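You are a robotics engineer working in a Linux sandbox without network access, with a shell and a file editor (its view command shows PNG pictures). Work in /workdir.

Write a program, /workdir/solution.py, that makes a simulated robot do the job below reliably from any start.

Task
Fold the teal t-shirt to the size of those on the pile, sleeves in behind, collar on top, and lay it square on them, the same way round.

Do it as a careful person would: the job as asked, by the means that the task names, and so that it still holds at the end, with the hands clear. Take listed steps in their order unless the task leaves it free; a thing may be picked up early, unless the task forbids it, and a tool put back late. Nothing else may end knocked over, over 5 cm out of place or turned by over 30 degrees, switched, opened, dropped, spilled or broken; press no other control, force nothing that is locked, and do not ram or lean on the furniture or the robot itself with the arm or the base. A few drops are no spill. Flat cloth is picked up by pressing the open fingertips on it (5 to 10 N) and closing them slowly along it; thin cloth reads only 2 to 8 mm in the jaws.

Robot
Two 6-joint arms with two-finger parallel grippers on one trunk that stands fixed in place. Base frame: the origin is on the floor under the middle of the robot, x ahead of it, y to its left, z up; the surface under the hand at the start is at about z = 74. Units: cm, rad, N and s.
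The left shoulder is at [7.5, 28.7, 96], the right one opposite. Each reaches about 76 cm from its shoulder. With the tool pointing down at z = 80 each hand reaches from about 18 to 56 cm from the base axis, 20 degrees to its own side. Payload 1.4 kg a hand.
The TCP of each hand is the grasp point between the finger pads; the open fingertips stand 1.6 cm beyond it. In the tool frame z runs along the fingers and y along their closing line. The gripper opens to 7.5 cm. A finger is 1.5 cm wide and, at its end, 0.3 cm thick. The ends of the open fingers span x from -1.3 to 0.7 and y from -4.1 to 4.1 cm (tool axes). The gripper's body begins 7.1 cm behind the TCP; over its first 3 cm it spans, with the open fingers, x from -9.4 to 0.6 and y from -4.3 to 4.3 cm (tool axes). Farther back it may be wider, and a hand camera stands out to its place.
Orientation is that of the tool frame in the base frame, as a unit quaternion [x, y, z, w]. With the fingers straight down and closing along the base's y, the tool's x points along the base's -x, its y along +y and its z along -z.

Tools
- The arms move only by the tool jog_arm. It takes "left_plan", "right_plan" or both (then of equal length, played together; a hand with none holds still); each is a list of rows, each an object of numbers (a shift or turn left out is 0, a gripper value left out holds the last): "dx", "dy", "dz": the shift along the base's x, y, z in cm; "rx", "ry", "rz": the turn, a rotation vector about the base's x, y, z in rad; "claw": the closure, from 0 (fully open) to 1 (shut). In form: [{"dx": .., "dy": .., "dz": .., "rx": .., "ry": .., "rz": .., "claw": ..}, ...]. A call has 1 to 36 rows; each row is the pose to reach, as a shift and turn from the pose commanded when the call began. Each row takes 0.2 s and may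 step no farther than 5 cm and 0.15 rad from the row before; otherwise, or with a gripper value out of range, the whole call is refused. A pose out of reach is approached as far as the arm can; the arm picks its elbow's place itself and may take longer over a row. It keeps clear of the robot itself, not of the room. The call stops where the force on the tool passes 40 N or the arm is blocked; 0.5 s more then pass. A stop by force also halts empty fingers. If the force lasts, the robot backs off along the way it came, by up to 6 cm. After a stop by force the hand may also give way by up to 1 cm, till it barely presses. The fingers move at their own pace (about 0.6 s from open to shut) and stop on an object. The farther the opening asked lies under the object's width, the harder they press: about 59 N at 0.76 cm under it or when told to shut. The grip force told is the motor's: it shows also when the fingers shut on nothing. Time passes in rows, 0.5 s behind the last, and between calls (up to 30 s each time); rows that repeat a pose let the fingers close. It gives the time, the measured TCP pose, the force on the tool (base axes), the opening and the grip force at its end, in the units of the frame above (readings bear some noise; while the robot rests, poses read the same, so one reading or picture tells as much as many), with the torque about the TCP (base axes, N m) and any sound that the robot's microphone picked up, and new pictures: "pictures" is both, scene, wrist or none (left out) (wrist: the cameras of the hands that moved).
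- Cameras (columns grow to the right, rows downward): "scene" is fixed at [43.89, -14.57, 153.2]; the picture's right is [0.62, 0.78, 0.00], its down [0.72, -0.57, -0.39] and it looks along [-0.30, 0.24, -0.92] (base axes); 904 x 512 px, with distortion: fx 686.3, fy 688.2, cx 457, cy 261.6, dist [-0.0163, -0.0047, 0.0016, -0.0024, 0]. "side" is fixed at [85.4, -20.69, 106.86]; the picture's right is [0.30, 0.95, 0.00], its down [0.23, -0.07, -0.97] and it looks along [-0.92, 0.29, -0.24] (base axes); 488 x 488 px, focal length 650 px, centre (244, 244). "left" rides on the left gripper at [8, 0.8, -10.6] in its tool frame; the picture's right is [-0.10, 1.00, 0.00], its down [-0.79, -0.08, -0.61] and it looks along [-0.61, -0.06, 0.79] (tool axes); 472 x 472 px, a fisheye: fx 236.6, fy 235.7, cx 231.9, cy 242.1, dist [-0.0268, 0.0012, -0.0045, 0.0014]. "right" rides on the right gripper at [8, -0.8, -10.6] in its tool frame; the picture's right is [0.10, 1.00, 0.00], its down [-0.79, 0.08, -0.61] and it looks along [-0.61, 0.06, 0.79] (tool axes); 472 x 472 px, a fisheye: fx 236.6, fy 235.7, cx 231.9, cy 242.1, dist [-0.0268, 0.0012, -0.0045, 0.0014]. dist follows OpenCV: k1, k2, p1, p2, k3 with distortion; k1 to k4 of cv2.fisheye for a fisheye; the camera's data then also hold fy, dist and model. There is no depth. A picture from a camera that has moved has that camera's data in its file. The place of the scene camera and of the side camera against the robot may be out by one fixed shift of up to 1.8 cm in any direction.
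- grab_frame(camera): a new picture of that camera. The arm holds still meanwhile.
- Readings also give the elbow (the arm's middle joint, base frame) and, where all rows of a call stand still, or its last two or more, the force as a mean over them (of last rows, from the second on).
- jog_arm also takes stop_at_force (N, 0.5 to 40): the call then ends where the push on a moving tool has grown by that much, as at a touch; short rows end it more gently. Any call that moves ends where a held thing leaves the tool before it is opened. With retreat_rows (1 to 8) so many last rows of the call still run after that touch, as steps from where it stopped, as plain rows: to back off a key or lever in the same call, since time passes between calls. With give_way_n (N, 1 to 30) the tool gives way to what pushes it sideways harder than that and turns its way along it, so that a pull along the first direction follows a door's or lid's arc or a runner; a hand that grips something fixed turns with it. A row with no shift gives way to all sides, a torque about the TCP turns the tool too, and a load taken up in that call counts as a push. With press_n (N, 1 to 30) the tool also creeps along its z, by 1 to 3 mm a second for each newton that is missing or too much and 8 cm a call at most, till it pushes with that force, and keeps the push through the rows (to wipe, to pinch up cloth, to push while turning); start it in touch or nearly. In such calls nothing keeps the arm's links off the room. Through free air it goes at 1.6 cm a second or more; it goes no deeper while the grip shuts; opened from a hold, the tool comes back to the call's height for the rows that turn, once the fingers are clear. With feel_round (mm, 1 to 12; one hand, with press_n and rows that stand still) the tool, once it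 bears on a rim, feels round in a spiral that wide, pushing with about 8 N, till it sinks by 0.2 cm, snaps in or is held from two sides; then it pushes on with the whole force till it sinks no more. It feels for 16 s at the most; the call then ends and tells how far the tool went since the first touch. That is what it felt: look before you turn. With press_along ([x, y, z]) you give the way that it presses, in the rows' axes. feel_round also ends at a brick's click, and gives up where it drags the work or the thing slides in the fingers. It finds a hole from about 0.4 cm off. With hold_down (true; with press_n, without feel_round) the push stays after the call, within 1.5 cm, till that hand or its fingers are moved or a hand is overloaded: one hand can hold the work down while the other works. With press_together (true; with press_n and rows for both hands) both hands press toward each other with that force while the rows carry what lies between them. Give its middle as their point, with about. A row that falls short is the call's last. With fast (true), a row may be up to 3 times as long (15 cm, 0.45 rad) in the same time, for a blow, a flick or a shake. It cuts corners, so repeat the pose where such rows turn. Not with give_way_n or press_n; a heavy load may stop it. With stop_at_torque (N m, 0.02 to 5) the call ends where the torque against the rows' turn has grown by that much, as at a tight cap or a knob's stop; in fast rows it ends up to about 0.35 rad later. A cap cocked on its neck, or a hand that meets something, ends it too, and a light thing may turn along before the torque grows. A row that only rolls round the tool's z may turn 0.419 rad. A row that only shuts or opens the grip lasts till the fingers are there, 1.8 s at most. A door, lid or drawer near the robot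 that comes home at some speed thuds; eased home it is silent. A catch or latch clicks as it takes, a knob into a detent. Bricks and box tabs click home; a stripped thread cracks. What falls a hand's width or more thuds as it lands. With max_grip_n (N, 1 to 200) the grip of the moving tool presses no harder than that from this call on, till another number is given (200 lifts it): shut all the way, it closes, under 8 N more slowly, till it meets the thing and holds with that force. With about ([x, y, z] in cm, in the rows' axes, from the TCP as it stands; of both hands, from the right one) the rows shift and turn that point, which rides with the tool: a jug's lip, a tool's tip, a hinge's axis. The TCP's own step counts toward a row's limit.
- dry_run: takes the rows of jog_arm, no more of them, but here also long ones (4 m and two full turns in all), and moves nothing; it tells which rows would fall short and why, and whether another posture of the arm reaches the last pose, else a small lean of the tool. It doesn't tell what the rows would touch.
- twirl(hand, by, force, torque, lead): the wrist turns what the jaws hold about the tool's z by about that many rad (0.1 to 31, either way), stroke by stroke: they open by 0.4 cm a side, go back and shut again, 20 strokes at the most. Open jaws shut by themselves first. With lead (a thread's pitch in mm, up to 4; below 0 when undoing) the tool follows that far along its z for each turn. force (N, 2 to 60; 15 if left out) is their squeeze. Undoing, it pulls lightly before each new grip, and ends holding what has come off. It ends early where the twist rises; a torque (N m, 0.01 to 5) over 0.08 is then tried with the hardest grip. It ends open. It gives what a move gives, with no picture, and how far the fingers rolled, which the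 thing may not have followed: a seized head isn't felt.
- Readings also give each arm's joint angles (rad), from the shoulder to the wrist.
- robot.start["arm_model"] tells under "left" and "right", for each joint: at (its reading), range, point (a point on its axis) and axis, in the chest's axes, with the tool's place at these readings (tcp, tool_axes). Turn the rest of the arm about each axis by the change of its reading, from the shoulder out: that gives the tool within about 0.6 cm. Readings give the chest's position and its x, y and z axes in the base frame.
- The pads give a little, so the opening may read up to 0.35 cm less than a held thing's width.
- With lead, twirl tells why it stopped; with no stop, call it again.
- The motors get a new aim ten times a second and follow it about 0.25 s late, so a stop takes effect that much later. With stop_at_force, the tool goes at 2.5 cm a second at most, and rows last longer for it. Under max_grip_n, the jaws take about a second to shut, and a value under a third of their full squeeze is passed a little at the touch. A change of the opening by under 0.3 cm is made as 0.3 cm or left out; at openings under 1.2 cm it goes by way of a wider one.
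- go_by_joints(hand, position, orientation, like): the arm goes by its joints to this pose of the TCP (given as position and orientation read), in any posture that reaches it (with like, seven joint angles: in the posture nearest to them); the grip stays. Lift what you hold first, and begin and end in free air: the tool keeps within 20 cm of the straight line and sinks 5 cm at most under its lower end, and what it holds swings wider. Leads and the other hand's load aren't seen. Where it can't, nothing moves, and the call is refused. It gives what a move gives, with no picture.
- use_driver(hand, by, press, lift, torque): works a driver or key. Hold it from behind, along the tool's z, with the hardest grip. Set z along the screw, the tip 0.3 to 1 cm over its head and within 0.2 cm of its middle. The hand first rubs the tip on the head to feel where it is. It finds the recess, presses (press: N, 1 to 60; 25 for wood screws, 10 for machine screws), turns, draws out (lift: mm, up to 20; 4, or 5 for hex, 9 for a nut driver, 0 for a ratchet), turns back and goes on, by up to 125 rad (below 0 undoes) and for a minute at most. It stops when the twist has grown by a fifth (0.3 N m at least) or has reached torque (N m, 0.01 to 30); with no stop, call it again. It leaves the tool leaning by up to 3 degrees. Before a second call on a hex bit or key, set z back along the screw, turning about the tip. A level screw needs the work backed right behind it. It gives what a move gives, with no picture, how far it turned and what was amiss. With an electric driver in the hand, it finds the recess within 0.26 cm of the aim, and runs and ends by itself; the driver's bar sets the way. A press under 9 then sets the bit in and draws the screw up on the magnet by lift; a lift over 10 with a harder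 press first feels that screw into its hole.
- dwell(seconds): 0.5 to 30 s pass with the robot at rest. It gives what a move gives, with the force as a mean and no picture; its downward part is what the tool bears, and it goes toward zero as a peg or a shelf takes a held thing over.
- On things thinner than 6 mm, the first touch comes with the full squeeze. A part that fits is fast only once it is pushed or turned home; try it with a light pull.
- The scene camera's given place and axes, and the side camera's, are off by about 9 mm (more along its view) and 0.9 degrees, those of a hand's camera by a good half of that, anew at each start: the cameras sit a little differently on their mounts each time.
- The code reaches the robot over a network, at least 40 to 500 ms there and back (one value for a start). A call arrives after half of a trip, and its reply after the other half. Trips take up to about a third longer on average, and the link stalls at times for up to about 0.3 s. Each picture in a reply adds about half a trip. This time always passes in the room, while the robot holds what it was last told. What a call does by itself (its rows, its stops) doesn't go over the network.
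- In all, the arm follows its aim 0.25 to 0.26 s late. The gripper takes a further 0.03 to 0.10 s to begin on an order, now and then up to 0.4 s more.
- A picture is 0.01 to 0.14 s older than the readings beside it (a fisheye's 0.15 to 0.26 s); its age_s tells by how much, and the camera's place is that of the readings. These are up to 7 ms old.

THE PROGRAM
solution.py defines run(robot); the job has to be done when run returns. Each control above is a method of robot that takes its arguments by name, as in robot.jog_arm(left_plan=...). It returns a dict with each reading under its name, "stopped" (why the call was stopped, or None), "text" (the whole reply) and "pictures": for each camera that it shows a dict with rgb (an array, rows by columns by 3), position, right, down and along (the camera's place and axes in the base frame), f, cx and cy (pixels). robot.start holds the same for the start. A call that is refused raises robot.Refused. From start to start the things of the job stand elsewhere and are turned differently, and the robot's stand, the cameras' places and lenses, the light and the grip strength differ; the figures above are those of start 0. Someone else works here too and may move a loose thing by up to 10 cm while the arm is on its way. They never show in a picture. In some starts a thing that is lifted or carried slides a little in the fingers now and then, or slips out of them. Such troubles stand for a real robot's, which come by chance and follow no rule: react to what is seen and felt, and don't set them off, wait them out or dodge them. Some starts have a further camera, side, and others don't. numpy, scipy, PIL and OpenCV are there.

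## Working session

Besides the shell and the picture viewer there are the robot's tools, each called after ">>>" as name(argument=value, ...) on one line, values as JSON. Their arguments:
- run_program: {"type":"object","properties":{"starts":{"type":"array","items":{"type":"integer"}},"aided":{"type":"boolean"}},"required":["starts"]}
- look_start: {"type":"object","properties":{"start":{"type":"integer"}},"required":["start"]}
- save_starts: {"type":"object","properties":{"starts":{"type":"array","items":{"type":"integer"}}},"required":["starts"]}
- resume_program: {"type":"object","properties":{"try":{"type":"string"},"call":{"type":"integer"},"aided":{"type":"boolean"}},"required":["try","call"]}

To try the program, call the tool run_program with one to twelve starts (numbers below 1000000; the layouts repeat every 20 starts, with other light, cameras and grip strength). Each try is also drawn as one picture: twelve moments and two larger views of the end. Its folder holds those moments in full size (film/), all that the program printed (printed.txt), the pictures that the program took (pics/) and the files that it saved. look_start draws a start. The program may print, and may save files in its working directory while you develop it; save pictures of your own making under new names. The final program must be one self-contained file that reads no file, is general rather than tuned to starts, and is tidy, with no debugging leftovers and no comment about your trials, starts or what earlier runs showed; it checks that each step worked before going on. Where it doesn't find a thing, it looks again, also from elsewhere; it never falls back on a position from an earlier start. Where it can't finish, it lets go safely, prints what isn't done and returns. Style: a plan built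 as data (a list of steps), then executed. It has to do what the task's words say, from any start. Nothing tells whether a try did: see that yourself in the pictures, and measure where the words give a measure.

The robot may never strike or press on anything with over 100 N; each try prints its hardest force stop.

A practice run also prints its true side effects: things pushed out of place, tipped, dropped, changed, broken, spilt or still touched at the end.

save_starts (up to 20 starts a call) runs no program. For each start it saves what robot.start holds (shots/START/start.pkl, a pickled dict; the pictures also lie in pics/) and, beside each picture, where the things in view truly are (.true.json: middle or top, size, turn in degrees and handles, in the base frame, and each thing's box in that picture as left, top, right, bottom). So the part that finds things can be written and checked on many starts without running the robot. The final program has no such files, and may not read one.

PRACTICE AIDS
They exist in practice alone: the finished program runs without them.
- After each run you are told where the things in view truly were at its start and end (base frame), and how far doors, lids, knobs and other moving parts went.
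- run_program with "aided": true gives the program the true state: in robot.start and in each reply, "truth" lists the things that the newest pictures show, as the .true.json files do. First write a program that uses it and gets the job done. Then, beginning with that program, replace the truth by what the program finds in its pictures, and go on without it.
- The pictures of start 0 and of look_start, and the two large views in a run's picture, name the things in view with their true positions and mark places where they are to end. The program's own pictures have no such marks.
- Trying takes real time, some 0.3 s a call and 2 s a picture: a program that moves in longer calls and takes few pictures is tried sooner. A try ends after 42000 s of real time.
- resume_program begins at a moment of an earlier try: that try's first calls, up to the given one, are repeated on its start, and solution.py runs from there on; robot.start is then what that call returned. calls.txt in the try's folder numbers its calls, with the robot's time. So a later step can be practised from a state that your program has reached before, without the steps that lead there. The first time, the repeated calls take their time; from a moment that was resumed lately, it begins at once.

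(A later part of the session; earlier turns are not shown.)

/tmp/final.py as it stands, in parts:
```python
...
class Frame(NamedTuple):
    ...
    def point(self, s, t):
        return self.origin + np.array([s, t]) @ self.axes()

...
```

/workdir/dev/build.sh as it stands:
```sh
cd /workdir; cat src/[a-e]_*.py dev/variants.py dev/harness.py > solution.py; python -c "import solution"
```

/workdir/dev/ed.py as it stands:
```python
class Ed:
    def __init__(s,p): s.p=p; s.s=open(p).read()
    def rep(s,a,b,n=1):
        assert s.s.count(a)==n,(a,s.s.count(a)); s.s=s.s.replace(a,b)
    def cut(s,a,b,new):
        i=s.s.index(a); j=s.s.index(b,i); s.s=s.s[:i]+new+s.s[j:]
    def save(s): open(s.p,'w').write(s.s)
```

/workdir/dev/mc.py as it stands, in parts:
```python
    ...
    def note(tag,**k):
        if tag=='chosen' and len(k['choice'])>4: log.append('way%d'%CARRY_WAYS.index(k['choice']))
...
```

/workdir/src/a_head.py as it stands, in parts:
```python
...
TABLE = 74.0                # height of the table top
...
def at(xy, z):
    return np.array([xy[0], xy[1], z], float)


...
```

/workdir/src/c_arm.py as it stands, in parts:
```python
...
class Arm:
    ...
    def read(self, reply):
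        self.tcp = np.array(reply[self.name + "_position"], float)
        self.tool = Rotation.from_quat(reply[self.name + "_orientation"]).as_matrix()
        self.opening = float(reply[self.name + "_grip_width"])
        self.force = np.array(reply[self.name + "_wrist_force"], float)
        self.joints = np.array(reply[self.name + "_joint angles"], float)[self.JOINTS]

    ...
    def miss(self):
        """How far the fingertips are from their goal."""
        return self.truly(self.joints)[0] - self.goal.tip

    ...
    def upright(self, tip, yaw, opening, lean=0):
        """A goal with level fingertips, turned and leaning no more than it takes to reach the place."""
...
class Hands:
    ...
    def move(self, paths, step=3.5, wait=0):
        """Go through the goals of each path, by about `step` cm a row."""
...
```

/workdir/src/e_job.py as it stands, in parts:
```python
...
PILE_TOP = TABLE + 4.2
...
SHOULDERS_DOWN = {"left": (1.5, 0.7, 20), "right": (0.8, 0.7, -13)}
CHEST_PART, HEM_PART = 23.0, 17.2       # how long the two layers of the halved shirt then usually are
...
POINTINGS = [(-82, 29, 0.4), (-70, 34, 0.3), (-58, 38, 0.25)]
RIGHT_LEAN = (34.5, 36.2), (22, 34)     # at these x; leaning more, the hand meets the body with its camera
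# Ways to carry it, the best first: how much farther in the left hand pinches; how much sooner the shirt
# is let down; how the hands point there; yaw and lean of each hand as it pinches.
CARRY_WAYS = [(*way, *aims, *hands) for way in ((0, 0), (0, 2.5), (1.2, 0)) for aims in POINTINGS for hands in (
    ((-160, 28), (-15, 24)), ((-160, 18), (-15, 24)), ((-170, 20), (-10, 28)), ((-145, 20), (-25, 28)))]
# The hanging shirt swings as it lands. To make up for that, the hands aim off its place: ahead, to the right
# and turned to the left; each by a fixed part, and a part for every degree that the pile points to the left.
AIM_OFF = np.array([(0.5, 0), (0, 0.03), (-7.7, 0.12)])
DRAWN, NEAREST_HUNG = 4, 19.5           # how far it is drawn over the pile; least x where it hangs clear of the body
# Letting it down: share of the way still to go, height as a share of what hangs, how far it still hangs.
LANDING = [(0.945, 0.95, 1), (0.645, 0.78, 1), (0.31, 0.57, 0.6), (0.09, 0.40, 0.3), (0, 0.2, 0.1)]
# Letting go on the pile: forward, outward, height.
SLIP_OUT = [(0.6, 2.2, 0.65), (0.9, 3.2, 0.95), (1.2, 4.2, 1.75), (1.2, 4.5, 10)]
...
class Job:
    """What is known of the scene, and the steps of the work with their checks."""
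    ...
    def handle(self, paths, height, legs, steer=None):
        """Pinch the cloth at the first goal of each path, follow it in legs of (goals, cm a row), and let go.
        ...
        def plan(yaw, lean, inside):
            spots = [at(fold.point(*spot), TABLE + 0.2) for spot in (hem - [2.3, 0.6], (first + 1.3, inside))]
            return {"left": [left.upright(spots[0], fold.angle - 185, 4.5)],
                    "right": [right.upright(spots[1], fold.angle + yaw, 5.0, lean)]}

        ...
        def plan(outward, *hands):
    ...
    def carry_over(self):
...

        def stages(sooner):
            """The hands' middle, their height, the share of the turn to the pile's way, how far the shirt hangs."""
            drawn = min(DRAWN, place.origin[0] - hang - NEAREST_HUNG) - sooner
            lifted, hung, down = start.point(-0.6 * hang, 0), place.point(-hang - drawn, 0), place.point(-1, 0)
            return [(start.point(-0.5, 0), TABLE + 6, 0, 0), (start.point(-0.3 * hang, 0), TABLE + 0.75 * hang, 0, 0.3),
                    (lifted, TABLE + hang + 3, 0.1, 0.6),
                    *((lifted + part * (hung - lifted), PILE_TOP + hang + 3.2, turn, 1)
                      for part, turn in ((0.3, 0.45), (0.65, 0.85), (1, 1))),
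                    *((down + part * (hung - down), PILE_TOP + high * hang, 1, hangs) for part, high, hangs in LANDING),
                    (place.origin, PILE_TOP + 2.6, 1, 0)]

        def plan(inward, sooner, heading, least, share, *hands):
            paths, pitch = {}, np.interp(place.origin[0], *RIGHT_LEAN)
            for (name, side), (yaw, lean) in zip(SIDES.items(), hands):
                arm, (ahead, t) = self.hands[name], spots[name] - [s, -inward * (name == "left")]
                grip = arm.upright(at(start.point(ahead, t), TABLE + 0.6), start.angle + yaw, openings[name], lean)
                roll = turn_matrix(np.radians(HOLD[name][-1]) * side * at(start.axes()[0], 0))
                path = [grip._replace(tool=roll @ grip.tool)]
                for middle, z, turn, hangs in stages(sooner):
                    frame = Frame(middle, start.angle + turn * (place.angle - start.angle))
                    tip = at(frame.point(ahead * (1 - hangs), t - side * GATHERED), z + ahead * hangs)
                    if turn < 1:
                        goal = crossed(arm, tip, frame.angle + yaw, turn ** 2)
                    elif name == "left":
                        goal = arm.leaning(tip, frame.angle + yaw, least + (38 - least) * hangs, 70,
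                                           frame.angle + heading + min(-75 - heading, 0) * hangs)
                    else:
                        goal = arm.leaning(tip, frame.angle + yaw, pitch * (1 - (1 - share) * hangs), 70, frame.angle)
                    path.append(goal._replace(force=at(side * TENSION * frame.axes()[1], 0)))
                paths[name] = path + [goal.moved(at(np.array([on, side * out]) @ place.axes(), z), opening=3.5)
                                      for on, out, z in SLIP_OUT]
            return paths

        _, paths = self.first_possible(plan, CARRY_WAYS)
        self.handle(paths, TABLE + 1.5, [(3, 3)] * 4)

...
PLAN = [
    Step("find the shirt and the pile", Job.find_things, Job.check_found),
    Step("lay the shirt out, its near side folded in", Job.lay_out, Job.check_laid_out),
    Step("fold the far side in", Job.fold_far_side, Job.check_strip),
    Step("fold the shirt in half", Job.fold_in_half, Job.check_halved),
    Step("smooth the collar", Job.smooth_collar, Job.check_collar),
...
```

View /workdir/view/g.jpg

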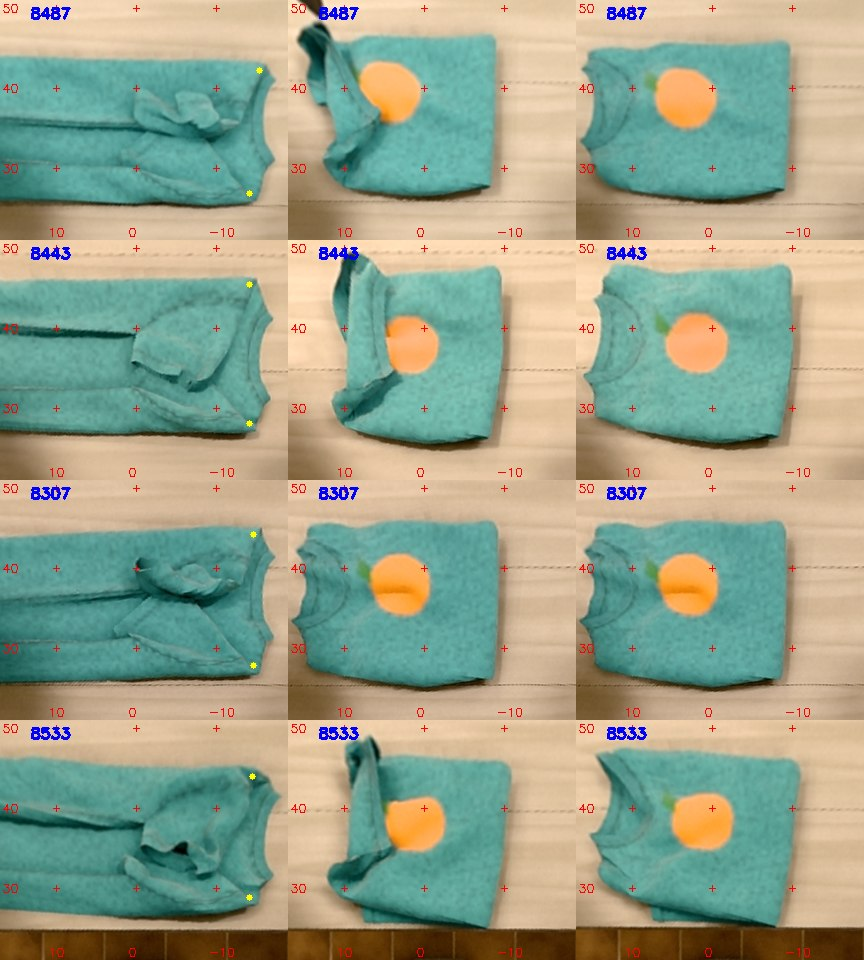

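```bash
cd /workdir; mkdir -p old/src047; cp src/*.py old/src047/; python - <<'E'
exec(open('dev/ed.py').read())
e=Ed('src/e_job.py')
e.rep('''# Letting it down: share of the way still to go, height as a share of what hangs, how far it still hangs.
LANDING = [(0.945, 0.95, 1), (0.645, 0.78, 1), (0.31, 0.57, 0.6), (0.09, 0.40, 0.3), (0, 0.2, 0.1)]
''','''# Letting it down: share of the way still to go, share of the way beyond, height as a share of what hangs, how far
# it still hangs. The hands go too far and come back down, so that the loose collar end does not roll under.
LANDING = [(0.95, 0, 0.95, 1), (0.6, 0, 0.8, 1), (0.27, 0.3, 0.68, 0.6), (0.06, 0.8, 0.57, 0.3),
           (0, 1, 0.42, 0.15), (0, 0.5, 0.25, 0.05), (0.05, 0, 0.17, 0)]
''')
e.rep('''# Ways to carry it, the best first: how much farther in the left hand pinches; how much sooner the shirt
# is let down; how the hands point there; yaw and lean of each hand as it pinches.
CARRY_WAYS = [(*way, *aims, *hands) for way in ((0, 0), (0, 2.5), (1.2, 0)) for aims in POINTINGS for hands in (
    ((-160, 28), (-15, 24)), ((-160, 18), (-15, 24)), ((-170, 20), (-10, 28)), ((-145, 20), (-25, 28)))]
''','''# Ways to carry it, the best first: how much farther in the left hand pinches; how much sooner the shirt is let
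# down; how far beyond their place the hands go; how they point there; yaw and lean of each hand as it pinches.
CARRY_WAYS = [(*way, *aims, *hands) for way in ((0, 0, 3), (0, 0, 0), (0, 2.5, 0), (1.2, 0, 0)) for aims in POINTINGS
              for hands in (((-160, 28), (-15, 24)), ((-160, 18), (-15, 24)), ((-170, 20), (-10, 28)),
                            ((-145, 20), (-25, 28)))]
''')
e.rep('''        def stages(sooner):''','''        def stages(sooner, beyond):''')
e.rep('''            drawn = min(DRAWN, place.origin[0] - hang - NEAREST_HUNG) - sooner
            lifted, hung, down = start.point(-0.6 * hang, 0), place.point(-hang - drawn, 0), place.point(-1, 0)
''','''            way = min(hang + DRAWN, place.origin[0] - NEAREST_HUNG) - sooner
            lifted, hung = start.point(-0.6 * hang, 0), place.point(-way, 0)
''')
e.rep('''                    *((down + part * (hung - down), PILE_TOP + high * hang, 1, hangs) for part, high, hangs in LANDING),
''','''                    *((place.point(over * beyond - part * way, 0), PILE_TOP + high * hang, 1, hangs)
                      for part, over, high, hangs in LANDING),
''')
e.rep('''def plan(inward, sooner, heading''','''def plan(inward, sooner, beyond, heading''')
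e.rep('''in stages(sooner):''','''in stages(sooner, beyond):''')
e.rep('''self.handle(paths, TABLE + 1.5, [(3, 3)] * 4)''','''self.handle(paths, TABLE + 1.5, [(3, 3), (3, 3), (4, 3), (4, 2)])''')
e.save()
E
cat > dev/variants.py <<'E'
V = dict(film=())
def variant(number):
    k = number // 20 % 12
    e, d = 2.0, (0, 1.5, 3)[k % 3]
    return dict(E=e, D=d, SHOULDERS_DOWN={"left": (1.5 + e, 0.7, 20), "right": (0.8 + e, 0.7, -13)}, CHEST_PART=23 + e / 2, HEM_PART=17.2 - e / 2,
                CARRY_WAYS=[w[:2] + (min(w[2], d),) + w[3:] for w in CARRY_WAYS], AIM_OFF=np.array([(0.0, 0), (0, 0.03), (-7.7, 0.12)]))
_check = Job.check_on_pile
def check_on_pile(self):
    try: _check(self)
    except PastMending as t: note("fault", text=str(t))
    box = self.shirt.box(self.pile.angle)[0]
    arm = self.hands["right"]
    for t in (3.5, -3.5):
        path = [arm.upright(at(box.point(1.5, t), PILE_TOP + z), box.angle + 90, 7.0) for z in (7, 4, 1.0)]
        self.hands.move({"right": path[:2]}, step=4)
        self.hands.move({"right": path[2:]}, step=1.0, wait=1)
        note("pat", force=arm.force, miss=arm.miss())
        self.hands.move({"right": path[1::-1]}, step=2)
    self.beneath = None
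    _check(self)
Job.check_on_pile = check_on_pile
PLAN[6] = PLAN[6]._replace(check=check_on_pile)
E
sh dev/build.sh; python dev/fake.py 4 10 2>&1 | tail -4; python -c "print(8640//20%12)"; cat dev/mc.py | head -50
```

```text
Not done: lay the shirt square on the pile (it has not the pile's size).
.0, 0.0]}

0
exec(open('dev/replan.py').read().split("if __name__")[0])
# mc.py SEED N: the pile's pushes and the carry planned for random pile poses
rng=np.random.default_rng(int(sys.argv[1])); BASE={10:'039_start7187',15:'039_start7005',20:'039_start7070',25:'039_start7158'}; ROOM={10:17,15:16.5,20:19.5,25:24.5}
JOBS={e:job_of('runs/'+d) for e,d in BASE.items()}; out=[]
for k in range(int(sys.argv[2])):
    rng=np.random.default_rng(1000*int(sys.argv[1])+k)
    edge=rng.choice([10,10,15,20,25]); j=JOBS[edge]; j.room=ROOM[edge],edge+46.5; j.home=None; j.beneath=None
    p0=Frame(np.array([max(edge+rng.uniform(17,30),29.5+rng.uniform(0,2)),rng.uniform(-52,-27)]),rng.uniform(-35,33)); j.pile=p0; log=[]
    def can(paths):
        fine=j.hands.in_steps(paths,{n:g[0] for n,g in paths.items()},6.5,0.4); q={h:j.hands[h].ahead for h in paths}
        for gs in zip(*fine.values()):
            q={h:j.hands[h].solve(g,q[h])[0] for h,g in zip(paths,gs)}; D,body=cm.clearance(j.hands.arms,q)
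            if min(D,*body.values())<0: return False
        return True
    j.hands.can_do=can; j.hands.move=lambda *a,**k:None; j.handle=lambda *a:None
    def look(j=j):
        if j.pile is not j.last: j.pile=j.last=Frame(j.pile.origin+rng.normal(0,0.7,2),j.pile.angle+rng.normal(0,2.5)); log.append('p(%.0f,%.0f,%.0f)'%(*j.pile.origin,j.pile.angle))
    j.last=p0; j.look_at_pile=look; res='ok'; t0=time.time()
    def note(tag,**k):
        if tag=='chosen' and len(k['choice'])>4: log.append('way%d'%CARRY_WAYS.index(k['choice']))
    for name,f in (('bring',j.bring_pile_near),('near',j.check_pile_near),('carry',j.carry_over),('back',j.put_pile_back),('isback',j.check_pile_back)):
        try: f()
        except Trouble as t:
            log.append(name+'!')
            if name in('near','carry','isback'): res='FAIL '+name; break
        if name=='bring': p1=j.pile; bad=j.unhandiness(p1)
    out.append(res)
    if res!='ok' or bad>3.5 or any('!' in x for x in log) or time.time()-t0>8: print(edge,p0.origin,round(p0.angle),'->',p1.origin,round(p1.angle),'bad %.1f'%bad,' '.join(log),res,'%.0fs'%(time.time()-t0),flush=True)
print(sum(r=='ok' for r in out),'of',len(out))
```

```bash
cd /workdir; ls; ls runs | tail -5; wc -l src/*; cat dev/variants.py; cat dev/build.sh dev/final_build.sh
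```

```text
__pycache__
dev
old
pics
runs
shots
solution.py
src
start0
view
047_start8558
047_start8579
047_start8585
047_start8616
047_start8632
   57 src/a_head.py
  149 src/b_view.py
  293 src/c_arm.py
  128 src/d_shape.py
  610 src/e_job.py
 1237 total
V = dict(film=())
def variant(number):
    k = number // 20 % 12
    e, d = 2.0, (0, 1.5, 3)[k % 3]
    return dict(E=e, D=d, SHOULDERS_DOWN={"left": (1.5 + e, 0.7, 20), "right": (0.8 + e, 0.7, -13)}, CHEST_PART=23 + e / 2, HEM_PART=17.2 - e / 2,
                CARRY_WAYS=[w[:2] + (min(w[2], d),) + w[3:] for w in CARRY_WAYS], AIM_OFF=np.array([(0.0, 0), (0, 0.03), (-7.7, 0.12)]))
_check = Job.check_on_pile
def check_on_pile(self):
    try: _check(self)
    except PastMending as t: note("fault", text=str(t))
    box = self.shirt.box(self.pile.angle)[0]
    arm = self.hands["right"]
    for t in (3.5, -3.5):
        path = [arm.upright(at(box.point(1.5, t), PILE_TOP + z), box.angle + 90, 7.0) for z in (7, 4, 1.0)]
        self.hands.move({"right": path[:2]}, step=4)
        self.hands.move({"right": path[2:]}, step=1.0, wait=1)
        note("pat", force=arm.force, miss=arm.miss())
        self.hands.move({"right": path[1::-1]}, step=2)
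    self.beneath = None
    _check(self)
Job.check_on_pile = check_on_pile
PLAN[6] = PLAN[6]._replace(check=check_on_pile)
cd /workdir; cat src/[a-e]_*.py dev/variants.py dev/harness.py > solution.py; python -c "import solution"
cd /workdir; cat src/[a-e]_*.py | grep -v 'note(' > ${1:-solution.py}; python -m py_compile ${1:-solution.py}
```

```bash
cd /workdir; cat src/a_head.py src/b_view.py
```

```text
"""Fold the teal t-shirt and lay it on the pile.

Lengths are in cm in the robot's base frame, angles in degrees unless noted.
"""
import re
from contextlib import suppress
from functools import partial
from typing import Callable, NamedTuple

import cv2
import numpy as np
from scipy.optimize import least_squares
from scipy.spatial import cKDTree
from scipy.spatial.transform import Rotation

HANDS = ("left", "right")
TABLE = 74.0                # height of the table top
OPEN = 7.5                  # widest opening of a gripper
TIP = 1.6                   # the fingertips stand this far beyond the TCP


class Trouble(Exception):
    """A step did not work."""


class PastMending(Trouble):
    """A step did not work, and another try cannot put that right."""


class OutOfReach(Trouble):
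    """An arm cannot get there."""


def unit(vector):
    return np.asarray(vector, float) / np.linalg.norm(vector)


def at(xy, z):
    return np.array([xy[0], xy[1], z], float)


def bearing(vector):
    return float(np.degrees(np.arctan2(vector[1], vector[0])))


def toward(angle):
    return np.array([np.cos(np.radians(angle)), np.sin(np.radians(angle))])


def turn_matrix(vector):
    return cv2.Rodrigues(np.asarray(vector, float))[0]


def turn_vector(matrix):
    return Rotation.from_matrix(matrix).as_rotvec()


# ------------------------------------------------------------------ cameras

MAP_ORIGIN = np.array([8.0, -66.0])     # the table as a picture from above:
MAP_SIZE = (300, 460)                   # columns run along x, rows along y
MAP_SCALE = 4.0                         # pixels per cm
MAP_XY = MAP_ORIGIN + np.stack(np.meshgrid(*map(np.arange, MAP_SIZE)), -1) / MAP_SCALE


def tealness(rgb):
    """About 3.5 on the teal shirt and -1 on the table; a colour cast shifts both alike."""
    red, green, blue = np.moveaxis(rgb.astype(np.float32), -1, 0)
    return np.where(blue < 1.35 * green + 5, (green - red) / (green + red + 30) / 0.085, 0)


def teal(colours, seen):
    """Which pixels of a map show the teal shirt."""
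    value = tealness(colours) * seen
    return value > max(1, np.percentile(np.r_[value[value > 1], 0], 85) - 3)


def yellowness(rgb):
    """Over 1 on the top shirt of the pile, but not on its print."""
    red, green, blue = np.moveaxis(rgb.astype(np.float32), -1, 0)
    return np.where((red > 0.9 * green) & (green > 0.64 * red), (green - blue) / (green + blue + 40) / 0.22, 0)


class View:
    """A picture of a hand's fisheye camera, with the tool's pose as it was read."""

    def __init__(self, picture, tcp, tool, opening):
        self.rgb = np.asarray(picture["rgb"])
        self.focal = np.array([picture["f"], picture.get("fy", picture["f"])])
        self.centre = np.array([picture["cx"], picture["cy"]])
        self.dist = np.asarray(picture["dist"], float)
        self.axes = np.array([picture[name] for name in ("right", "down", "along")], float)
        self.place = np.array(picture["position"], float)
        self.tcp, self.tool, self.opening = tcp, tool, opening
        self.edges, self.lengths = self.room_edges()

    def stretch(self, angle):
        return 1 + sum(k * angle ** (2 * i + 2) for i, k in enumerate(self.dist[:4]))

    def pixels(self, points):
        local = (points - self.place) @ self.axes.T
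        radius = np.hypot(local[..., 0], local[..., 1]) + 1e-9
        angle = np.minimum(np.arctan2(radius, local[..., 2]), 1.4)
        return self.centre + self.focal * local[..., :2] * (angle * self.stretch(angle) / radius)[..., None]

    def rays(self, pixels):
        flat = (pixels - self.centre) / self.focal
        radius = np.linalg.norm(flat, axis=-1, keepdims=True) + 1e-9
        angle = radius
        for _ in range(5):
            angle = radius / self.stretch(angle)
        return np.concatenate([flat / radius * np.sin(angle), np.cos(angle)], -1) @ self.axes

    def clear(self, rays, margin=0.35):
        """Which rays lie in the picture's circle and pass by the hand's own gripper."""
        local, eye = rays @ self.tool, (self.place - self.tcp) @ self.tool
        reach = eye[0] / np.maximum(-local[..., 0], 1e-3)
        side, depth = np.abs(eye[1] + reach * local[..., 1]), eye[2] + reach * local[..., 2]
        shut = (OPEN - self.opening) / 2
        outer = np.interp(depth, [-9.0, -8.8, -6.5, -4.8, -0.5, 2.3], [1.8, 4.2, 6.6, 6.6, 4.9, 4.2])
        inner = np.interp(depth, [-5.9, -5.7, 0.0, 2.3], [-9.0, 2.5, 3.4, 3.9])
        hidden = ((depth < 2.3 + margin) & (side > inner - shut - margin)
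                  & (side < outer - shut * (depth > -6.5) + margin))
        return ~hidden & (rays @ self.axes[2] > np.cos(1.06))

    def fingertip(self, guess):
        """The pixel of the dark finger's point near a guessed pixel."""
        column, row = np.round(guess).astype(int)
        patch = cv2.GaussianBlur(self.rgb[row - 26:row + 40, column - 26:column + 27, 1], (0, 0), 0.6)
        patch = cv2.resize(patch, None, fx=3, fy=3, interpolation=cv2.INTER_CUBIC).astype(float)
        dark, light = np.percentile(patch[-30:], 15), np.percentile(patch[:90], 30)
        count, labels = cv2.connectedComponents((patch <= dark + 0.4 * abs(light - dark)).astype(np.uint8))
        rows, columns = np.nonzero(labels == 1 + np.bincount(labels[-1], minlength=count)[1:].argmax())
        point = [columns[rows < rows.min() + 6].mean(), rows.min()]
        return np.array([column - 26, row - 26]) + (np.array(point) - 1) / 3

    def mount(self):
        """The camera's place in the tool frame, from where it sees the open fingertips; or None."""
        half = self.opening / 2 + 0.15
        tips = self.tcp + np.array([[0.65, -half, TIP], [0.65, half, TIP]]) @ self.tool.T
        rays = self.rays(np.array([self.fingertip(guess) for guess in self.pixels(tips)]))
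        across = [np.eye(3) - np.outer(ray, ray) for ray in rays]
        place = np.linalg.solve(across[0] + across[1], across[0] @ tips[0] + across[1] @ tips[1])
        if np.linalg.norm(across[0] @ (tips[0] - place)) > 0.09 or np.linalg.norm(place - self.place) > 2.2:
            return None
        return (place - self.tcp) @ self.tool

    def room_edges(self):
        """Rays to both ends of the straight edges that belong to neither gripper nor shirts."""
        grey = cv2.GaussianBlur(cv2.cvtColor(self.rgb, cv2.COLOR_RGB2GRAY).astype(np.float32), (0, 0), 0.9)
        found = cv2.createLineSegmentDetector(cv2.LSD_REFINE_STD, 1.0).detect(np.uint8(np.sqrt(grey * 255)))[0]
        ends = np.zeros((0, 2, 2)) if found is None else found.reshape(-1, 2, 2).astype(float)
        length = np.linalg.norm(ends[:, 0] - ends[:, 1], axis=1)
        middle = ends.mean(1)
        cloth = cv2.dilate(np.uint8(tealness(cv2.blur(self.rgb, (5, 5))) > 2), np.ones((15, 15)))
        column, row = np.clip(middle.astype(int), 0, np.array(grey.shape[::-1]) - 1).T
        keep = (length > 9) & self.clear(self.rays(middle), 1.2) & (cloth[row, column] == 0)
        return self.rays(ends[keep]), length[keep]

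    def tilt(self, guess, spread):
        """The turn (a rotation vector) that makes the room's edges run along the base's axes.

        It is sought within about `spread` degrees of the guess. Also gives how well it is known.
        """
        normals = np.cross(self.edges[:, 0], self.edges[:, 1])
        normals /= np.linalg.norm(normals, axis=1, keepdims=True)
        middles = self.edges.sum(1) / np.linalg.norm(self.edges.sum(1), axis=1, keepdims=True)
        lever = np.sqrt(np.maximum(1 - middles ** 2, 0.05))
        noise = (np.radians(0.25) + 0.25 / self.lengths)[:, None]
        prior = np.radians(spread) ** -2

        steps = np.radians(spread) * np.linspace(-2.1, 2.1, 13)
        trials = np.stack(np.meshgrid(steps, steps, steps), -1).reshape(-1, 3)
        miss = np.abs(normals @ Rotation.from_rotvec(guess + trials).as_matrix().transpose(0, 2, 1)) / lever
        votes = np.exp(-(miss.min(2) / (noise[:, 0] + np.radians(0.8))) ** 2) @ self.lengths
        turn = guess + trials[np.argmax((votes + 1) * (1 - 0.02 * prior * (trials ** 2).sum(1)))]

        for slack in np.radians([1.0, 0.7, 0.5, 0.3, 0.15, 0, 0, 0]):
            turned = normals @ turn_matrix(turn).T
            miss = turned / lever
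            weight = (noise + slack) ** -2 / (1 + (miss / (1.5 * (noise + slack))) ** 2) ** 2
            weight *= np.abs(miss) == np.abs(miss).min(1, keepdims=True)
            hessian, slope = prior * np.eye(3), prior * (turn - guess)
            for axis in range(3):
                rate = np.cross(turned, np.eye(3)[axis]) / lever[:, [axis]]
                hessian += (rate * weight[:, [axis]]).T @ rate
                slope += rate.T @ (weight[:, axis] * miss[:, axis])
            turn = turn - np.linalg.solve(hessian, slope)
        return turn, np.sqrt(np.diag(np.linalg.inv(hessian)))

    def put_right(self, shift, turn, mount):
        """Shift and turn the tool's pose as read, and set the camera on its true mount."""
        self.tcp = self.tcp + shift
        self.tool, self.axes = turn_matrix(turn) @ self.tool, self.axes @ turn_matrix(turn).T
        self.place = self.tcp + self.tool @ mount

    def from_above(self, height):
        """The map's colours as if all lay at this height, and which of its pixels are in sight."""
        points = np.dstack([MAP_XY, np.full(MAP_XY.shape[:2], height)])
        pixels = self.pixels(points).astype(np.float32)
        rays = (points - self.place) / np.linalg.norm(points - self.place, axis=-1, keepdims=True)
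        inside = (pixels > 1).all(-1) & (pixels < np.array(self.rgb.shape[1::-1]) - 2).all(-1)
        colours = cv2.remap(self.rgb, pixels[..., 0], pixels[..., 1], cv2.INTER_LINEAR)
        return colours, inside & self.clear(rays)
```

```bash
cd /workdir; cat src/c_arm.py src/d_shape.py
```

```text
# ------------------------------------------------------------------ arms

class Goal(NamedTuple):
    """Where the point between the fingertips is to be, and what the hand does there."""
    tip: np.ndarray
    tool: np.ndarray
    opening: float
    force: np.ndarray = np.zeros(3)     # N, that the hand puts on what it touches

    def moved(self, shift, **changes):
        return self._replace(tip=self.tip + shift, **changes)


def pointing(yaw, lean=0.0, heading=None):
    """The tool's axes. At yaw 0 the fingers close along y; they lean out toward the heading."""
    hinge = at(toward((yaw if heading is None else heading) - 90), 0)
    return turn_matrix(np.radians(lean) * hinge) @ turn_matrix([0, 0, np.radians(yaw)]) @ np.diag([-1.0, 1, -1])


def between(first, second, part):
    turn = turn_matrix(part * turn_vector(second.tool @ first.tool.T))
    return Goal(first.tip + part * (second.tip - first.tip), turn @ first.tool,
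                second.opening, first.force + part * (second.force - first.force))


def short_of(pose, before, gap):
    """The TCP and the tool's axes so many cm short of a pose, on the way from the one before."""
    part = min(gap / (np.linalg.norm(before[0] - pose[0]) + 1e-6), 1)
    return pose[0] + part * (before[0] - pose[0]), turn_matrix(part * turn_vector(before[1] @ pose[1].T)) @ pose[1]


class Arm:
    """One arm: its kinematics, its joints' friction and what its camera tells of its readings' errors."""

    JOINTS = [0, 1, 3, 4, 5, 6]
    LAG_UP = np.array([0.005, 0.021, 0.014, 0.027, 0.019, 0.02])     # rad that a joint trails its aim
    LAG_DOWN = np.array([0.005, 0.030, 0.021, 0.027, 0.019, 0.02])
    STIFFNESS = np.array([8000, 8000, 8000, 1000, 1000, 1000])       # N cm / rad
    BENT = 1.05                                                      # rad; a straighter elbow is not accurate
    OFF_JOINTS = [0, 3, 4, 5]                                        # whose readings may be off
    ERROR_SPREAD = np.radians([0.4, 3.0, 1.5, 2.5, 0.5, 0.5])        # of these, and of the camera's tilt
    DROOP = 0.04                                                     # rad that the wrist gives under a level tool

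    def __init__(self, name, start):
        self.name = name
        model = {key: np.array(value, float) for key, value in start["arm_model"][name].items()}
        chest, axes = np.array(start["chest position"], float), np.array(start["chest axes"], float)
        self.zero, self.limits = model["at"][self.JOINTS], model["range"][self.JOINTS] + [0.012, -0.012]
        self.limits[2, 0] = 0.36                                     # never a straight elbow
        self.points = chest + model["point"][self.JOINTS] @ axes
        self.axes = np.array([unit(axis) for axis in model["axis"][self.JOINTS] @ axes])
        self.home = chest + model["tcp"] @ axes, Rotation.from_matrix((model["tool_axes"] @ axes).T).as_matrix()
        self.mounts, self.tilts, self.errors, self.zeroed = [], [], np.zeros(6), np.zeros((3, 6))
        self.ahead = self.solve(Goal(at(self.points[0] + [30, 0, 0], TABLE + 10), pointing(0), 0), self.zero)[0]
        self.zeroed = self.forward(self.ahead)[2]
        self.read(start)
        self.rest()

    def read(self, reply):
        self.tcp = np.array(reply[self.name + "_position"], float)
        self.tool = Rotation.from_quat(reply[self.name + "_orientation"]).as_matrix()
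        self.opening = float(reply[self.name + "_grip_width"])
        self.force = np.array(reply[self.name + "_wrist_force"], float)
        self.joints = np.array(reply[self.name + "_joint angles"], float)[self.JOINTS]

    def rest(self):
        """Take it that the arm aims at where it stands."""
        self.aim, self.lag = (self.tcp, self.tool), np.zeros(6)
        self.goal = Goal(*self.truly(self.joints)[:2], 0.0 if self.opening < 1 else self.opening)

    def miss(self):
        """How far the fingertips are from their goal."""
        return self.truly(self.joints)[0] - self.goal.tip

    def take_stock(self):
        """In free air: if the hand stands off its goal, the robot's aim is another than was taken."""
        if np.linalg.norm(self.miss()) > 1.2:
            self.aim = self.forward(self.joints + self.lag)[:2]

    def forward(self, joints):
        """The TCP, the tool's axes, and how both go with each joint."""
        turn, shift, points, axes = np.eye(3), np.zeros(3), [], []
        for point, axis, angle in zip(self.points, self.axes, joints - self.zero):
            points.append(turn @ point + shift)
            axes.append(turn @ axis)
            turn = turn @ turn_matrix(axis * angle)
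            shift = points[-1] - turn @ point
        tcp = turn @ self.home[0] + shift
        return tcp, turn @ self.home[1], np.cross(axes, tcp - points).T, np.array(axes).T

    def truly(self, joints):
        """As forward, but for the fingertips and with the errors of the readings put right.

        The wrist's errors turn the tool; they also shift it, except where the arm points straight ahead.
        """
        tcp, tool, moves, turns = self.forward(joints)
        lean = tool[:2, 2] @ unit((tcp - self.points[0])[:2])
        tcp = tcp + (moves - self.zeroed)[:, 3:] @ self.errors[1:4] + moves[:, 3] * self.DROOP * lean
        tool = turn_matrix(turns[:, self.OFF_JOINTS] @ self.errors[:4]) @ tool
        return tcp + TIP * tool[:, 2], tool, moves, turns

    def solve(self, goal, joints):
        """The joint readings at which the hand is truly at the goal, and by how many cm and degrees it misses."""
        low, high = self.limits[:, 0] + self.LAG_DOWN, self.limits[:, 1] - self.LAG_UP
        for _ in range(40):
            tip, tool, moves, turns = self.truly(joints)
            miss = np.r_[goal.tip - tip, 5 * turn_vector(goal.tool @ tool.T)]
            rates = np.vstack([moves, 5 * turns])
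            step = np.linalg.solve(rates.T @ rates + 0.3 * np.eye(6), rates.T @ miss)
            rates[:, ((joints <= low) & (step < 0)) | ((joints >= high) & (step > 0))] = 0
            step = np.linalg.solve(rates.T @ rates + 0.3 * np.eye(6), rates.T @ miss)
            joints = np.clip(joints + step * min(1, 0.3 / (np.abs(step).max() + 1e-9)), low, high)
            if np.abs(step).max() < 3e-4:
                break
        return joints, np.linalg.norm(miss[:3]), np.degrees(np.linalg.norm(miss[3:]) / 5)

    def reachable(self, goal):
        joints, miss, twist = self.solve(goal, self.ahead)
        if miss > 0.2 or twist > 1.5 or joints[2] < 0.7 * self.BENT:
            raise OutOfReach(f"the {self.name} hand cannot reach {np.round(goal.tip)}")
        return goal

    def upright(self, tip, yaw, opening, lean=0):
        """A goal with level fingertips, turned and leaning no more than it takes to reach the place."""
        out = bearing(tip - self.points[0])
        way = np.sign((out - yaw + 180) % 360 - 180)
        for more, turn in sorted(((more, turn) for more in range(0, 41 - lean, 4) for turn in range(0, 41, 10)),
                                 key=lambda pair: pair[0] + 0.8 * pair[1]):
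            goal = Goal(tip, pointing(yaw + way * turn, lean + more), opening)
            joints, miss, twist = self.solve(goal, self.ahead)
            if miss < 0.2 and twist < 1.5 and joints[2] > self.BENT:
                return goal
        raise OutOfReach(f"the {self.name} hand cannot reach {np.round(tip)}")

    def leaning(self, tip, yaw, least=0, most=45, heading=None):
        """A goal for shut fingers, leaning (out from the shoulder) no more than it takes to reach the place."""
        out, joints = bearing(tip - self.points[0]) if heading is None else heading, self.ahead
        for lean in range(int(least), most + 1, 5):
            goal = Goal(tip, pointing(yaw, lean, out), 0.0)
            joints, miss, twist = self.solve(goal, joints)
            if miss < 0.2 and twist < 1.5 and joints[2] > self.BENT - lean / 130:
                return goal
        raise OutOfReach(f"the {self.name} hand cannot reach {np.round(tip)}")

    def aims(self, goals):
        """The poses to command, so that the soft, sticking joints bring the hand through these goals.

        Also gives by how much the joints trail their aim at the end.
        """
        joints, moved, lag, result = self.joints, self.joints, self.lag, []
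        for goal in goals:
            joints = self.solve(goal, joints)[0]
            going = np.abs(joints - moved) > 0.003
            lag = np.where(going, np.where(joints > moved, self.LAG_UP, -self.LAG_DOWN), lag)
            moved = np.where(going, joints, moved)
            press = goal.force @ self.forward(joints)[2] / self.STIFFNESS
            result.append((*self.forward(np.clip(joints + lag + press, *self.limits.T))[:2], goal.opening))
        return result, lag

    def plan(self, aims):
        """Aims as the rows of a call."""
        return [dict(zip(("dx", "dy", "dz", "rx", "ry", "rz", "claw"), map(float, (
            *(tcp - self.aim[0]), *turn_vector(tool @ self.aim[1].T), np.clip(1 - opening / OPEN, 0, 1)))))
            for tcp, tool, opening in aims]

    def view(self, picture, strict=False):
        """The picture with its true pose; it also improves what is known of the arm's errors.

        If strict, gives None where the room's edges do not agree with the pose.
        """
        view = View(picture, self.tcp, self.tool, self.opening)
        mount = view.mount() if self.opening > 3 else None
        if mount is not None:
            self.mounts.append(mount)
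        _, tool, _, turns = self.forward(self.joints)
        rates = np.c_[turns[:, self.OFF_JOINTS], tool[:, :2]]
        tilt, doubt = view.tilt(np.zeros(3), 3.5)
        if strict and len(self.tilts) > 1 and (np.abs(tilt - rates @ self.errors) > np.radians(1.6) + 2 * doubt).any():
            return None
        self.tilts.append((rates, tilt, doubt))
        design, seen, doubt = (np.concatenate(part) for part in zip(*self.tilts))
        doubt = np.radians(0.3) + 2 * doubt
        for tolerance in (99, 3, 1.5, 1.5):
            weight = doubt ** -2 / (1 + ((design @ self.errors - seen) / (tolerance * doubt)) ** 2)
            self.errors = np.linalg.solve((design.T * weight) @ design + np.diag(self.ERROR_SPREAD ** -2),
                                          (design.T * weight) @ seen)
        mount = np.median(self.mounts, 0) if self.mounts else (view.place - view.tcp) @ view.tool
        tip, true_tool = self.truly(self.joints)[:2]
        shift = tip - TIP * true_tool[:, 2] - self.forward(self.joints)[0]
        view.put_right(shift, view.tilt(rates @ self.errors, 0.3)[0], mount)
        return view


class Hands:
    """Moves both arms along paths of goals."""

    def __init__(self, robot):
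        self.robot = robot
        self.arms = {name: Arm(name, robot.start) for name in HANDS}

    def __getitem__(self, name):
        return self.arms[name]

    def in_steps(self, paths, last, step, turn):
        """The paths from these goals on, the hands in step, by about so many cm and rad at a time."""
        fine, last = {name: [] for name in paths}, dict(last)
        for goals in zip(*paths.values()):
            count = max(max(np.linalg.norm(goal.tip - last[name].tip) / step,
                            np.linalg.norm(turn_vector(goal.tool @ last[name].tool.T)) / turn, 1)
                        for name, goal in zip(paths, goals))
            count = int(np.ceil(count - 0.05))
            for name, goal in zip(paths, goals):
                fine[name] += [between(last[name], goal, (i + 1) / count) for i in range(count)]
                last[name] = goal
        return fine

    def move(self, paths, step=3.5, wait=0):
        """Go through the goals of each path, by about `step` cm a row."""
        fine = self.in_steps(paths, {name: self[name].goal for name in paths}, step, 0.115)
        aims, lags = zip(*(self[name].aims(goals + goals[-1:] * wait) for name, goals in fine.items()))
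        rows, short = [dict(zip(paths, row)) for row in zip(*aims)], 0
        while rows:
            rows = self.in_rows(rows)
            done, gap = self.jog(rows[:36])
            rows, short = rows[done:], short + (gap > 0)
            if gap > 3 or short > 5:
                raise OutOfReach("a move fell short")
        for (name, goals), lag in zip(paths.items(), lags):
            self[name].goal, self[name].lag = goals[-1], lag

    def in_rows(self, aims):
        """The rows of (TCP, tool, opening) for each hand, with no step longer than the robot takes."""
        last, rows = {name: self[name].aim for name in aims[0]}, []
        for row in aims:
            steps = {name: (tcp - last[name][0], turn_vector(tool @ last[name][1].T), opening)
                     for name, (tcp, tool, opening) in row.items()}
            count = 1 + int(max(max(np.linalg.norm(shift) / 4.95, np.linalg.norm(turn) / 0.147)
                                for shift, turn, _ in steps.values()))
            for part in np.arange(1, count + 1) / count:
                rows.append({name: (last[name][0] + part * shift, turn_matrix(part * turn) @ last[name][1], opening)
                             for name, (shift, turn, opening) in steps.items()})
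            last = row
        return rows

    def jog(self, rows):
        """One call. Gives how many rows it took, and by how many cm the last of them fell short."""
        plans = {name + "_plan": self[name].plan([row[name] for row in rows]) for name in rows[0]}
        try:
            reply = self.robot.jog_arm(**plans)
        except self.robot.Refused as refusal:
            raise Trouble(f"a move was refused: {refusal}") from refusal
        short = re.findall(r"(left|right) hand out of reach.*?\(row (\d+):.*?short by ([\d.]+) cm", reply["text"])
        short and note("short", text=[line for line in reply["text"].splitlines() if "approached" in line])
        done = max((int(row) for _, row, _ in short), default=len(rows))
        gaps = {name: float(gap) + 0.01 for name, _, gap in short}
        for name, arm in self.arms.items():
            arm.read(reply)
            if name in rows[0] and reply["stopped"]:
                arm.rest()
            elif name in rows[0]:
                arm.aim = short_of(rows[done - 1][name], rows[done - 2][name] if done > 1 else arm.aim,
                                   gaps.get(name, 0))
        if reply["stopped"]:
            raise Trouble(f"a move was stopped: {reply['stopped']}")
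        return done, max(gaps.values(), default=0)

    def can_do(self, paths):
        """Whether the arms can go through these goals without meeting each other or the body."""
        fine = self.in_steps(paths, {name: goals[0] for name, goals in paths.items()}, 6.5, 0.4)
        aims = {name: self[name].aims(goals)[0] for name, goals in fine.items()}
        for first in range(0, min(map(len, aims.values())), 36):
            plans = {name + "_plan": self[name].plan(aims[name][first:first + 36]) for name in paths}
            try:
                text = self.robot.dry_run(**plans)["text"]
            except self.robot.Refused:
                return False
            note("dry", text=text[:400])
            if "fall short" in text:
                return False
        return True

    def view(self, name):
        """A picture of that hand's camera, taken when the wrist has come to rest."""
        for strict in (True, True, False):
            view = self[name].view(self.robot.grab_frame(camera=name)["pictures"][name], strict)
            if view:
                return view
            note("retake")
            reply = self.robot.dwell(seconds=0.5)
            for arm in self.arms.values():
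                arm.read(reply)


# ------------------------------------------------------------------ shapes

class Frame(NamedTuple):
    """Flat coordinates on a garment: s runs along the angle, t to the right of it."""
    origin: np.ndarray
    angle: float

    def axes(self):
        return np.array([toward(self.angle), toward(self.angle - 90)])

    def point(self, s, t):
        return self.origin + np.array([s, t]) @ self.axes()

    def local(self, points):
        return (points - self.origin) @ self.axes().T


class Outline:
    """A patch on the map."""

    def __init__(self, contour, mask, seen):
        self.mask = cv2.drawContours(np.zeros(seen.shape, np.uint8), [contour], 0, 1, -1) > 0
        holes = cv2.findContours(np.uint8(self.mask & (mask == 0)), cv2.RETR_EXTERNAL, cv2.CHAIN_APPROX_NONE)[0]
        hole = max(holes, key=cv2.contourArea, default=np.zeros((0, 1, 2), np.int32))
        self.print = MAP_ORIGIN + hole[:, 0] / MAP_SCALE
        self.points = MAP_ORIGIN + contour[:, 0] / MAP_SCALE
        self.area = self.mask.sum() / MAP_SCALE ** 2
        self.centre = MAP_XY[self.mask].mean(0)
        cut_off = cv2.dilate(np.uint8(~seen), np.ones((5, 5)), borderValue=1)[contour[:, 0, 1], contour[:, 0, 0]] > 0
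        self.hidden = cut_off.mean()
        self.edge = self.points[~cut_off]

    @classmethod
    def all_of(cls, mask, seen):
        """The patches of the mask, the largest first."""
        mask = cv2.morphologyEx(np.uint8(mask & seen), cv2.MORPH_OPEN, np.ones((3, 3)))
        contours = cv2.findContours(mask, cv2.RETR_EXTERNAL, cv2.CHAIN_APPROX_NONE)[0]
        return [cls(contour, mask, seen) for contour in sorted(contours, key=cv2.contourArea, reverse=True)
                if cv2.contourArea(contour) > 20 * MAP_SCALE ** 2]

    def hull_sides(self):
        """The straight sides of the convex hull, as pairs of ends, anticlockwise."""
        hull = cv2.approxPolyDP(cv2.convexHull(np.float32(self.points)), 0.45, True)[:, 0].astype(float)
        return list(zip(hull, np.roll(hull, -1, 0)))

    def box(self, angle):
        """The rectangle of the outline, turned about by the angle: its middle as a frame, its length and width."""
        best = None
        for trial in angle + np.arange(-44, 45, 1.0):
            local = Frame(self.centre, trial).local(self.points)
            low, high = np.percentile(local, [4, 96], axis=0)
            misfit = np.minimum(np.abs(np.c_[local - low, local - high]).min(1), 1.5).mean()
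            if best is None or misfit < best[0]:
                best = misfit, Frame(Frame(self.centre, trial).point(*(low + high) / 2), trial), *(high - low)
        return best[1:]


def corner(local, s, t):
    """The point that lies farthest in the direction (s, t)."""
    return local[np.argmax(local @ [s, t])]


def fit_line(points, angle):
    """A frame along the line through most of the points, pointing about along the angle."""
    dx, dy, x, y = cv2.fitLine(np.float32(points), cv2.DIST_HUBER, 0.2, 0.01, 0.01)[:, 0]
    return Frame(np.array([x, y], float), angle + (bearing([dx, dy]) - angle + 90) % 180 - 90)


def free_depth(colours, seen, shirt):
    """From which x to which x the table is clear in front of the robot."""
    colours = cv2.blur(colours, (3, 3)).astype(float) + 4
    tint, light = np.log(colours[..., 0] / colours[..., 2]), colours[..., 1]
    near = cv2.dilate(np.uint8(shirt.mask), np.ones((9, 9))) > 0
    ring = (cv2.dilate(np.uint8(shirt.mask), np.ones((33, 33))) > 0) & ~near & seen
    bare = (np.abs(tint - np.median(tint[ring]) - 0.1) < 0.42) & (light > 0.3 * np.median(light[ring]))
    band = seen & (np.abs(MAP_XY[..., 1]) < 17)
    taken = ((~bare & ~near & band).sum(0) > 0.3 * band.sum(0)) | (band.sum(0) < 40)
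    xs = MAP_XY[0, :, 0]
    return (xs[taken & (xs < shirt.centre[0])].max(initial=xs[0]),
            xs[taken & (xs > shirt.centre[0])].min(initial=xs[-1]))


def find_shirt(colours, seen, farthest):
    patches = Outline.all_of(teal(colours, seen) & (MAP_XY[..., 0] < farthest + 3.5), seen)
    return patches[0] if patches and patches[0].area > 150 else None


def find_pile(colours, seen):
    """The yellow patch that is a rectangle and bears a print."""
    for patch in Outline.all_of(yellowness(colours) > 1, seen):
        if 250 < patch.area < 500 and patch.area > 0.85 * np.prod(cv2.minAreaRect(np.float32(patch.points))[1]):
            if print_on(patch, colours) is not None:
                return patch
    return None


def print_on(patch, colours):
    """The middle of the round, orange print on a yellow patch, or None."""
    inner = cv2.erode(np.uint8(patch.mask), np.ones((13, 13))) > 0
    redness = cv2.GaussianBlur((colours[..., 0] + 1.0) / (colours[..., 1] + 1.0), (0, 0), 1.5)
    for spot in Outline.all_of(redness > np.percentile(redness[inner], [40, 93]).mean(), inner):
        if spot.area > 0.8 * np.pi * cv2.minEnclosingCircle(np.float32(spot.points))[1] ** 2:
            return spot.centre
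    return None


def slip_of(view, outline, spot, height):
    """By how much a hand above the spot is truly off from where it is taken to be, against the outline.

    Also gives the share of the edges near the spot that do not agree with the outline.
    """
    colours, seen = view.from_above(height)
    edge = np.concatenate([patch.edge for patch in Outline.all_of(teal(colours, seen), seen)] + [np.zeros((0, 2))])
    edge = edge[np.linalg.norm(edge - spot[:2], axis=1) < 16][::2]
    if len(edge) < 15:
        return np.zeros(3), 1.0
    known, rays = cKDTree(np.r_[outline.points, outline.print]), (edge - view.place[:2]) / (view.place[2] - spot[2])
    weights = np.exp(-(np.linalg.norm(edge - spot[:2], axis=1) / 12) ** 2)

    def gaps(slip):
        return known.query(edge + slip[:2] + rays * slip[2])[0]

    trials = [np.array([x, y, 0.0]) for x in range(-5, 6) for y in range(-5, 6)]
    guess = min(trials, key=lambda slip: np.minimum(gaps(slip), 1.5) @ weights + 0.2 * np.linalg.norm(slip))
    slip = least_squares(lambda slip: np.r_[weights * gaps(slip), slip * [0.15, 0.15, 0.5]], guess + 0.05,
                         bounds=([-6, -6, -1.5], [6, 6, 1.5]), loss="soft_l1", f_scale=0.25).x
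    return slip, float((gaps(slip) > 1.0) @ weights / weights.sum())
```

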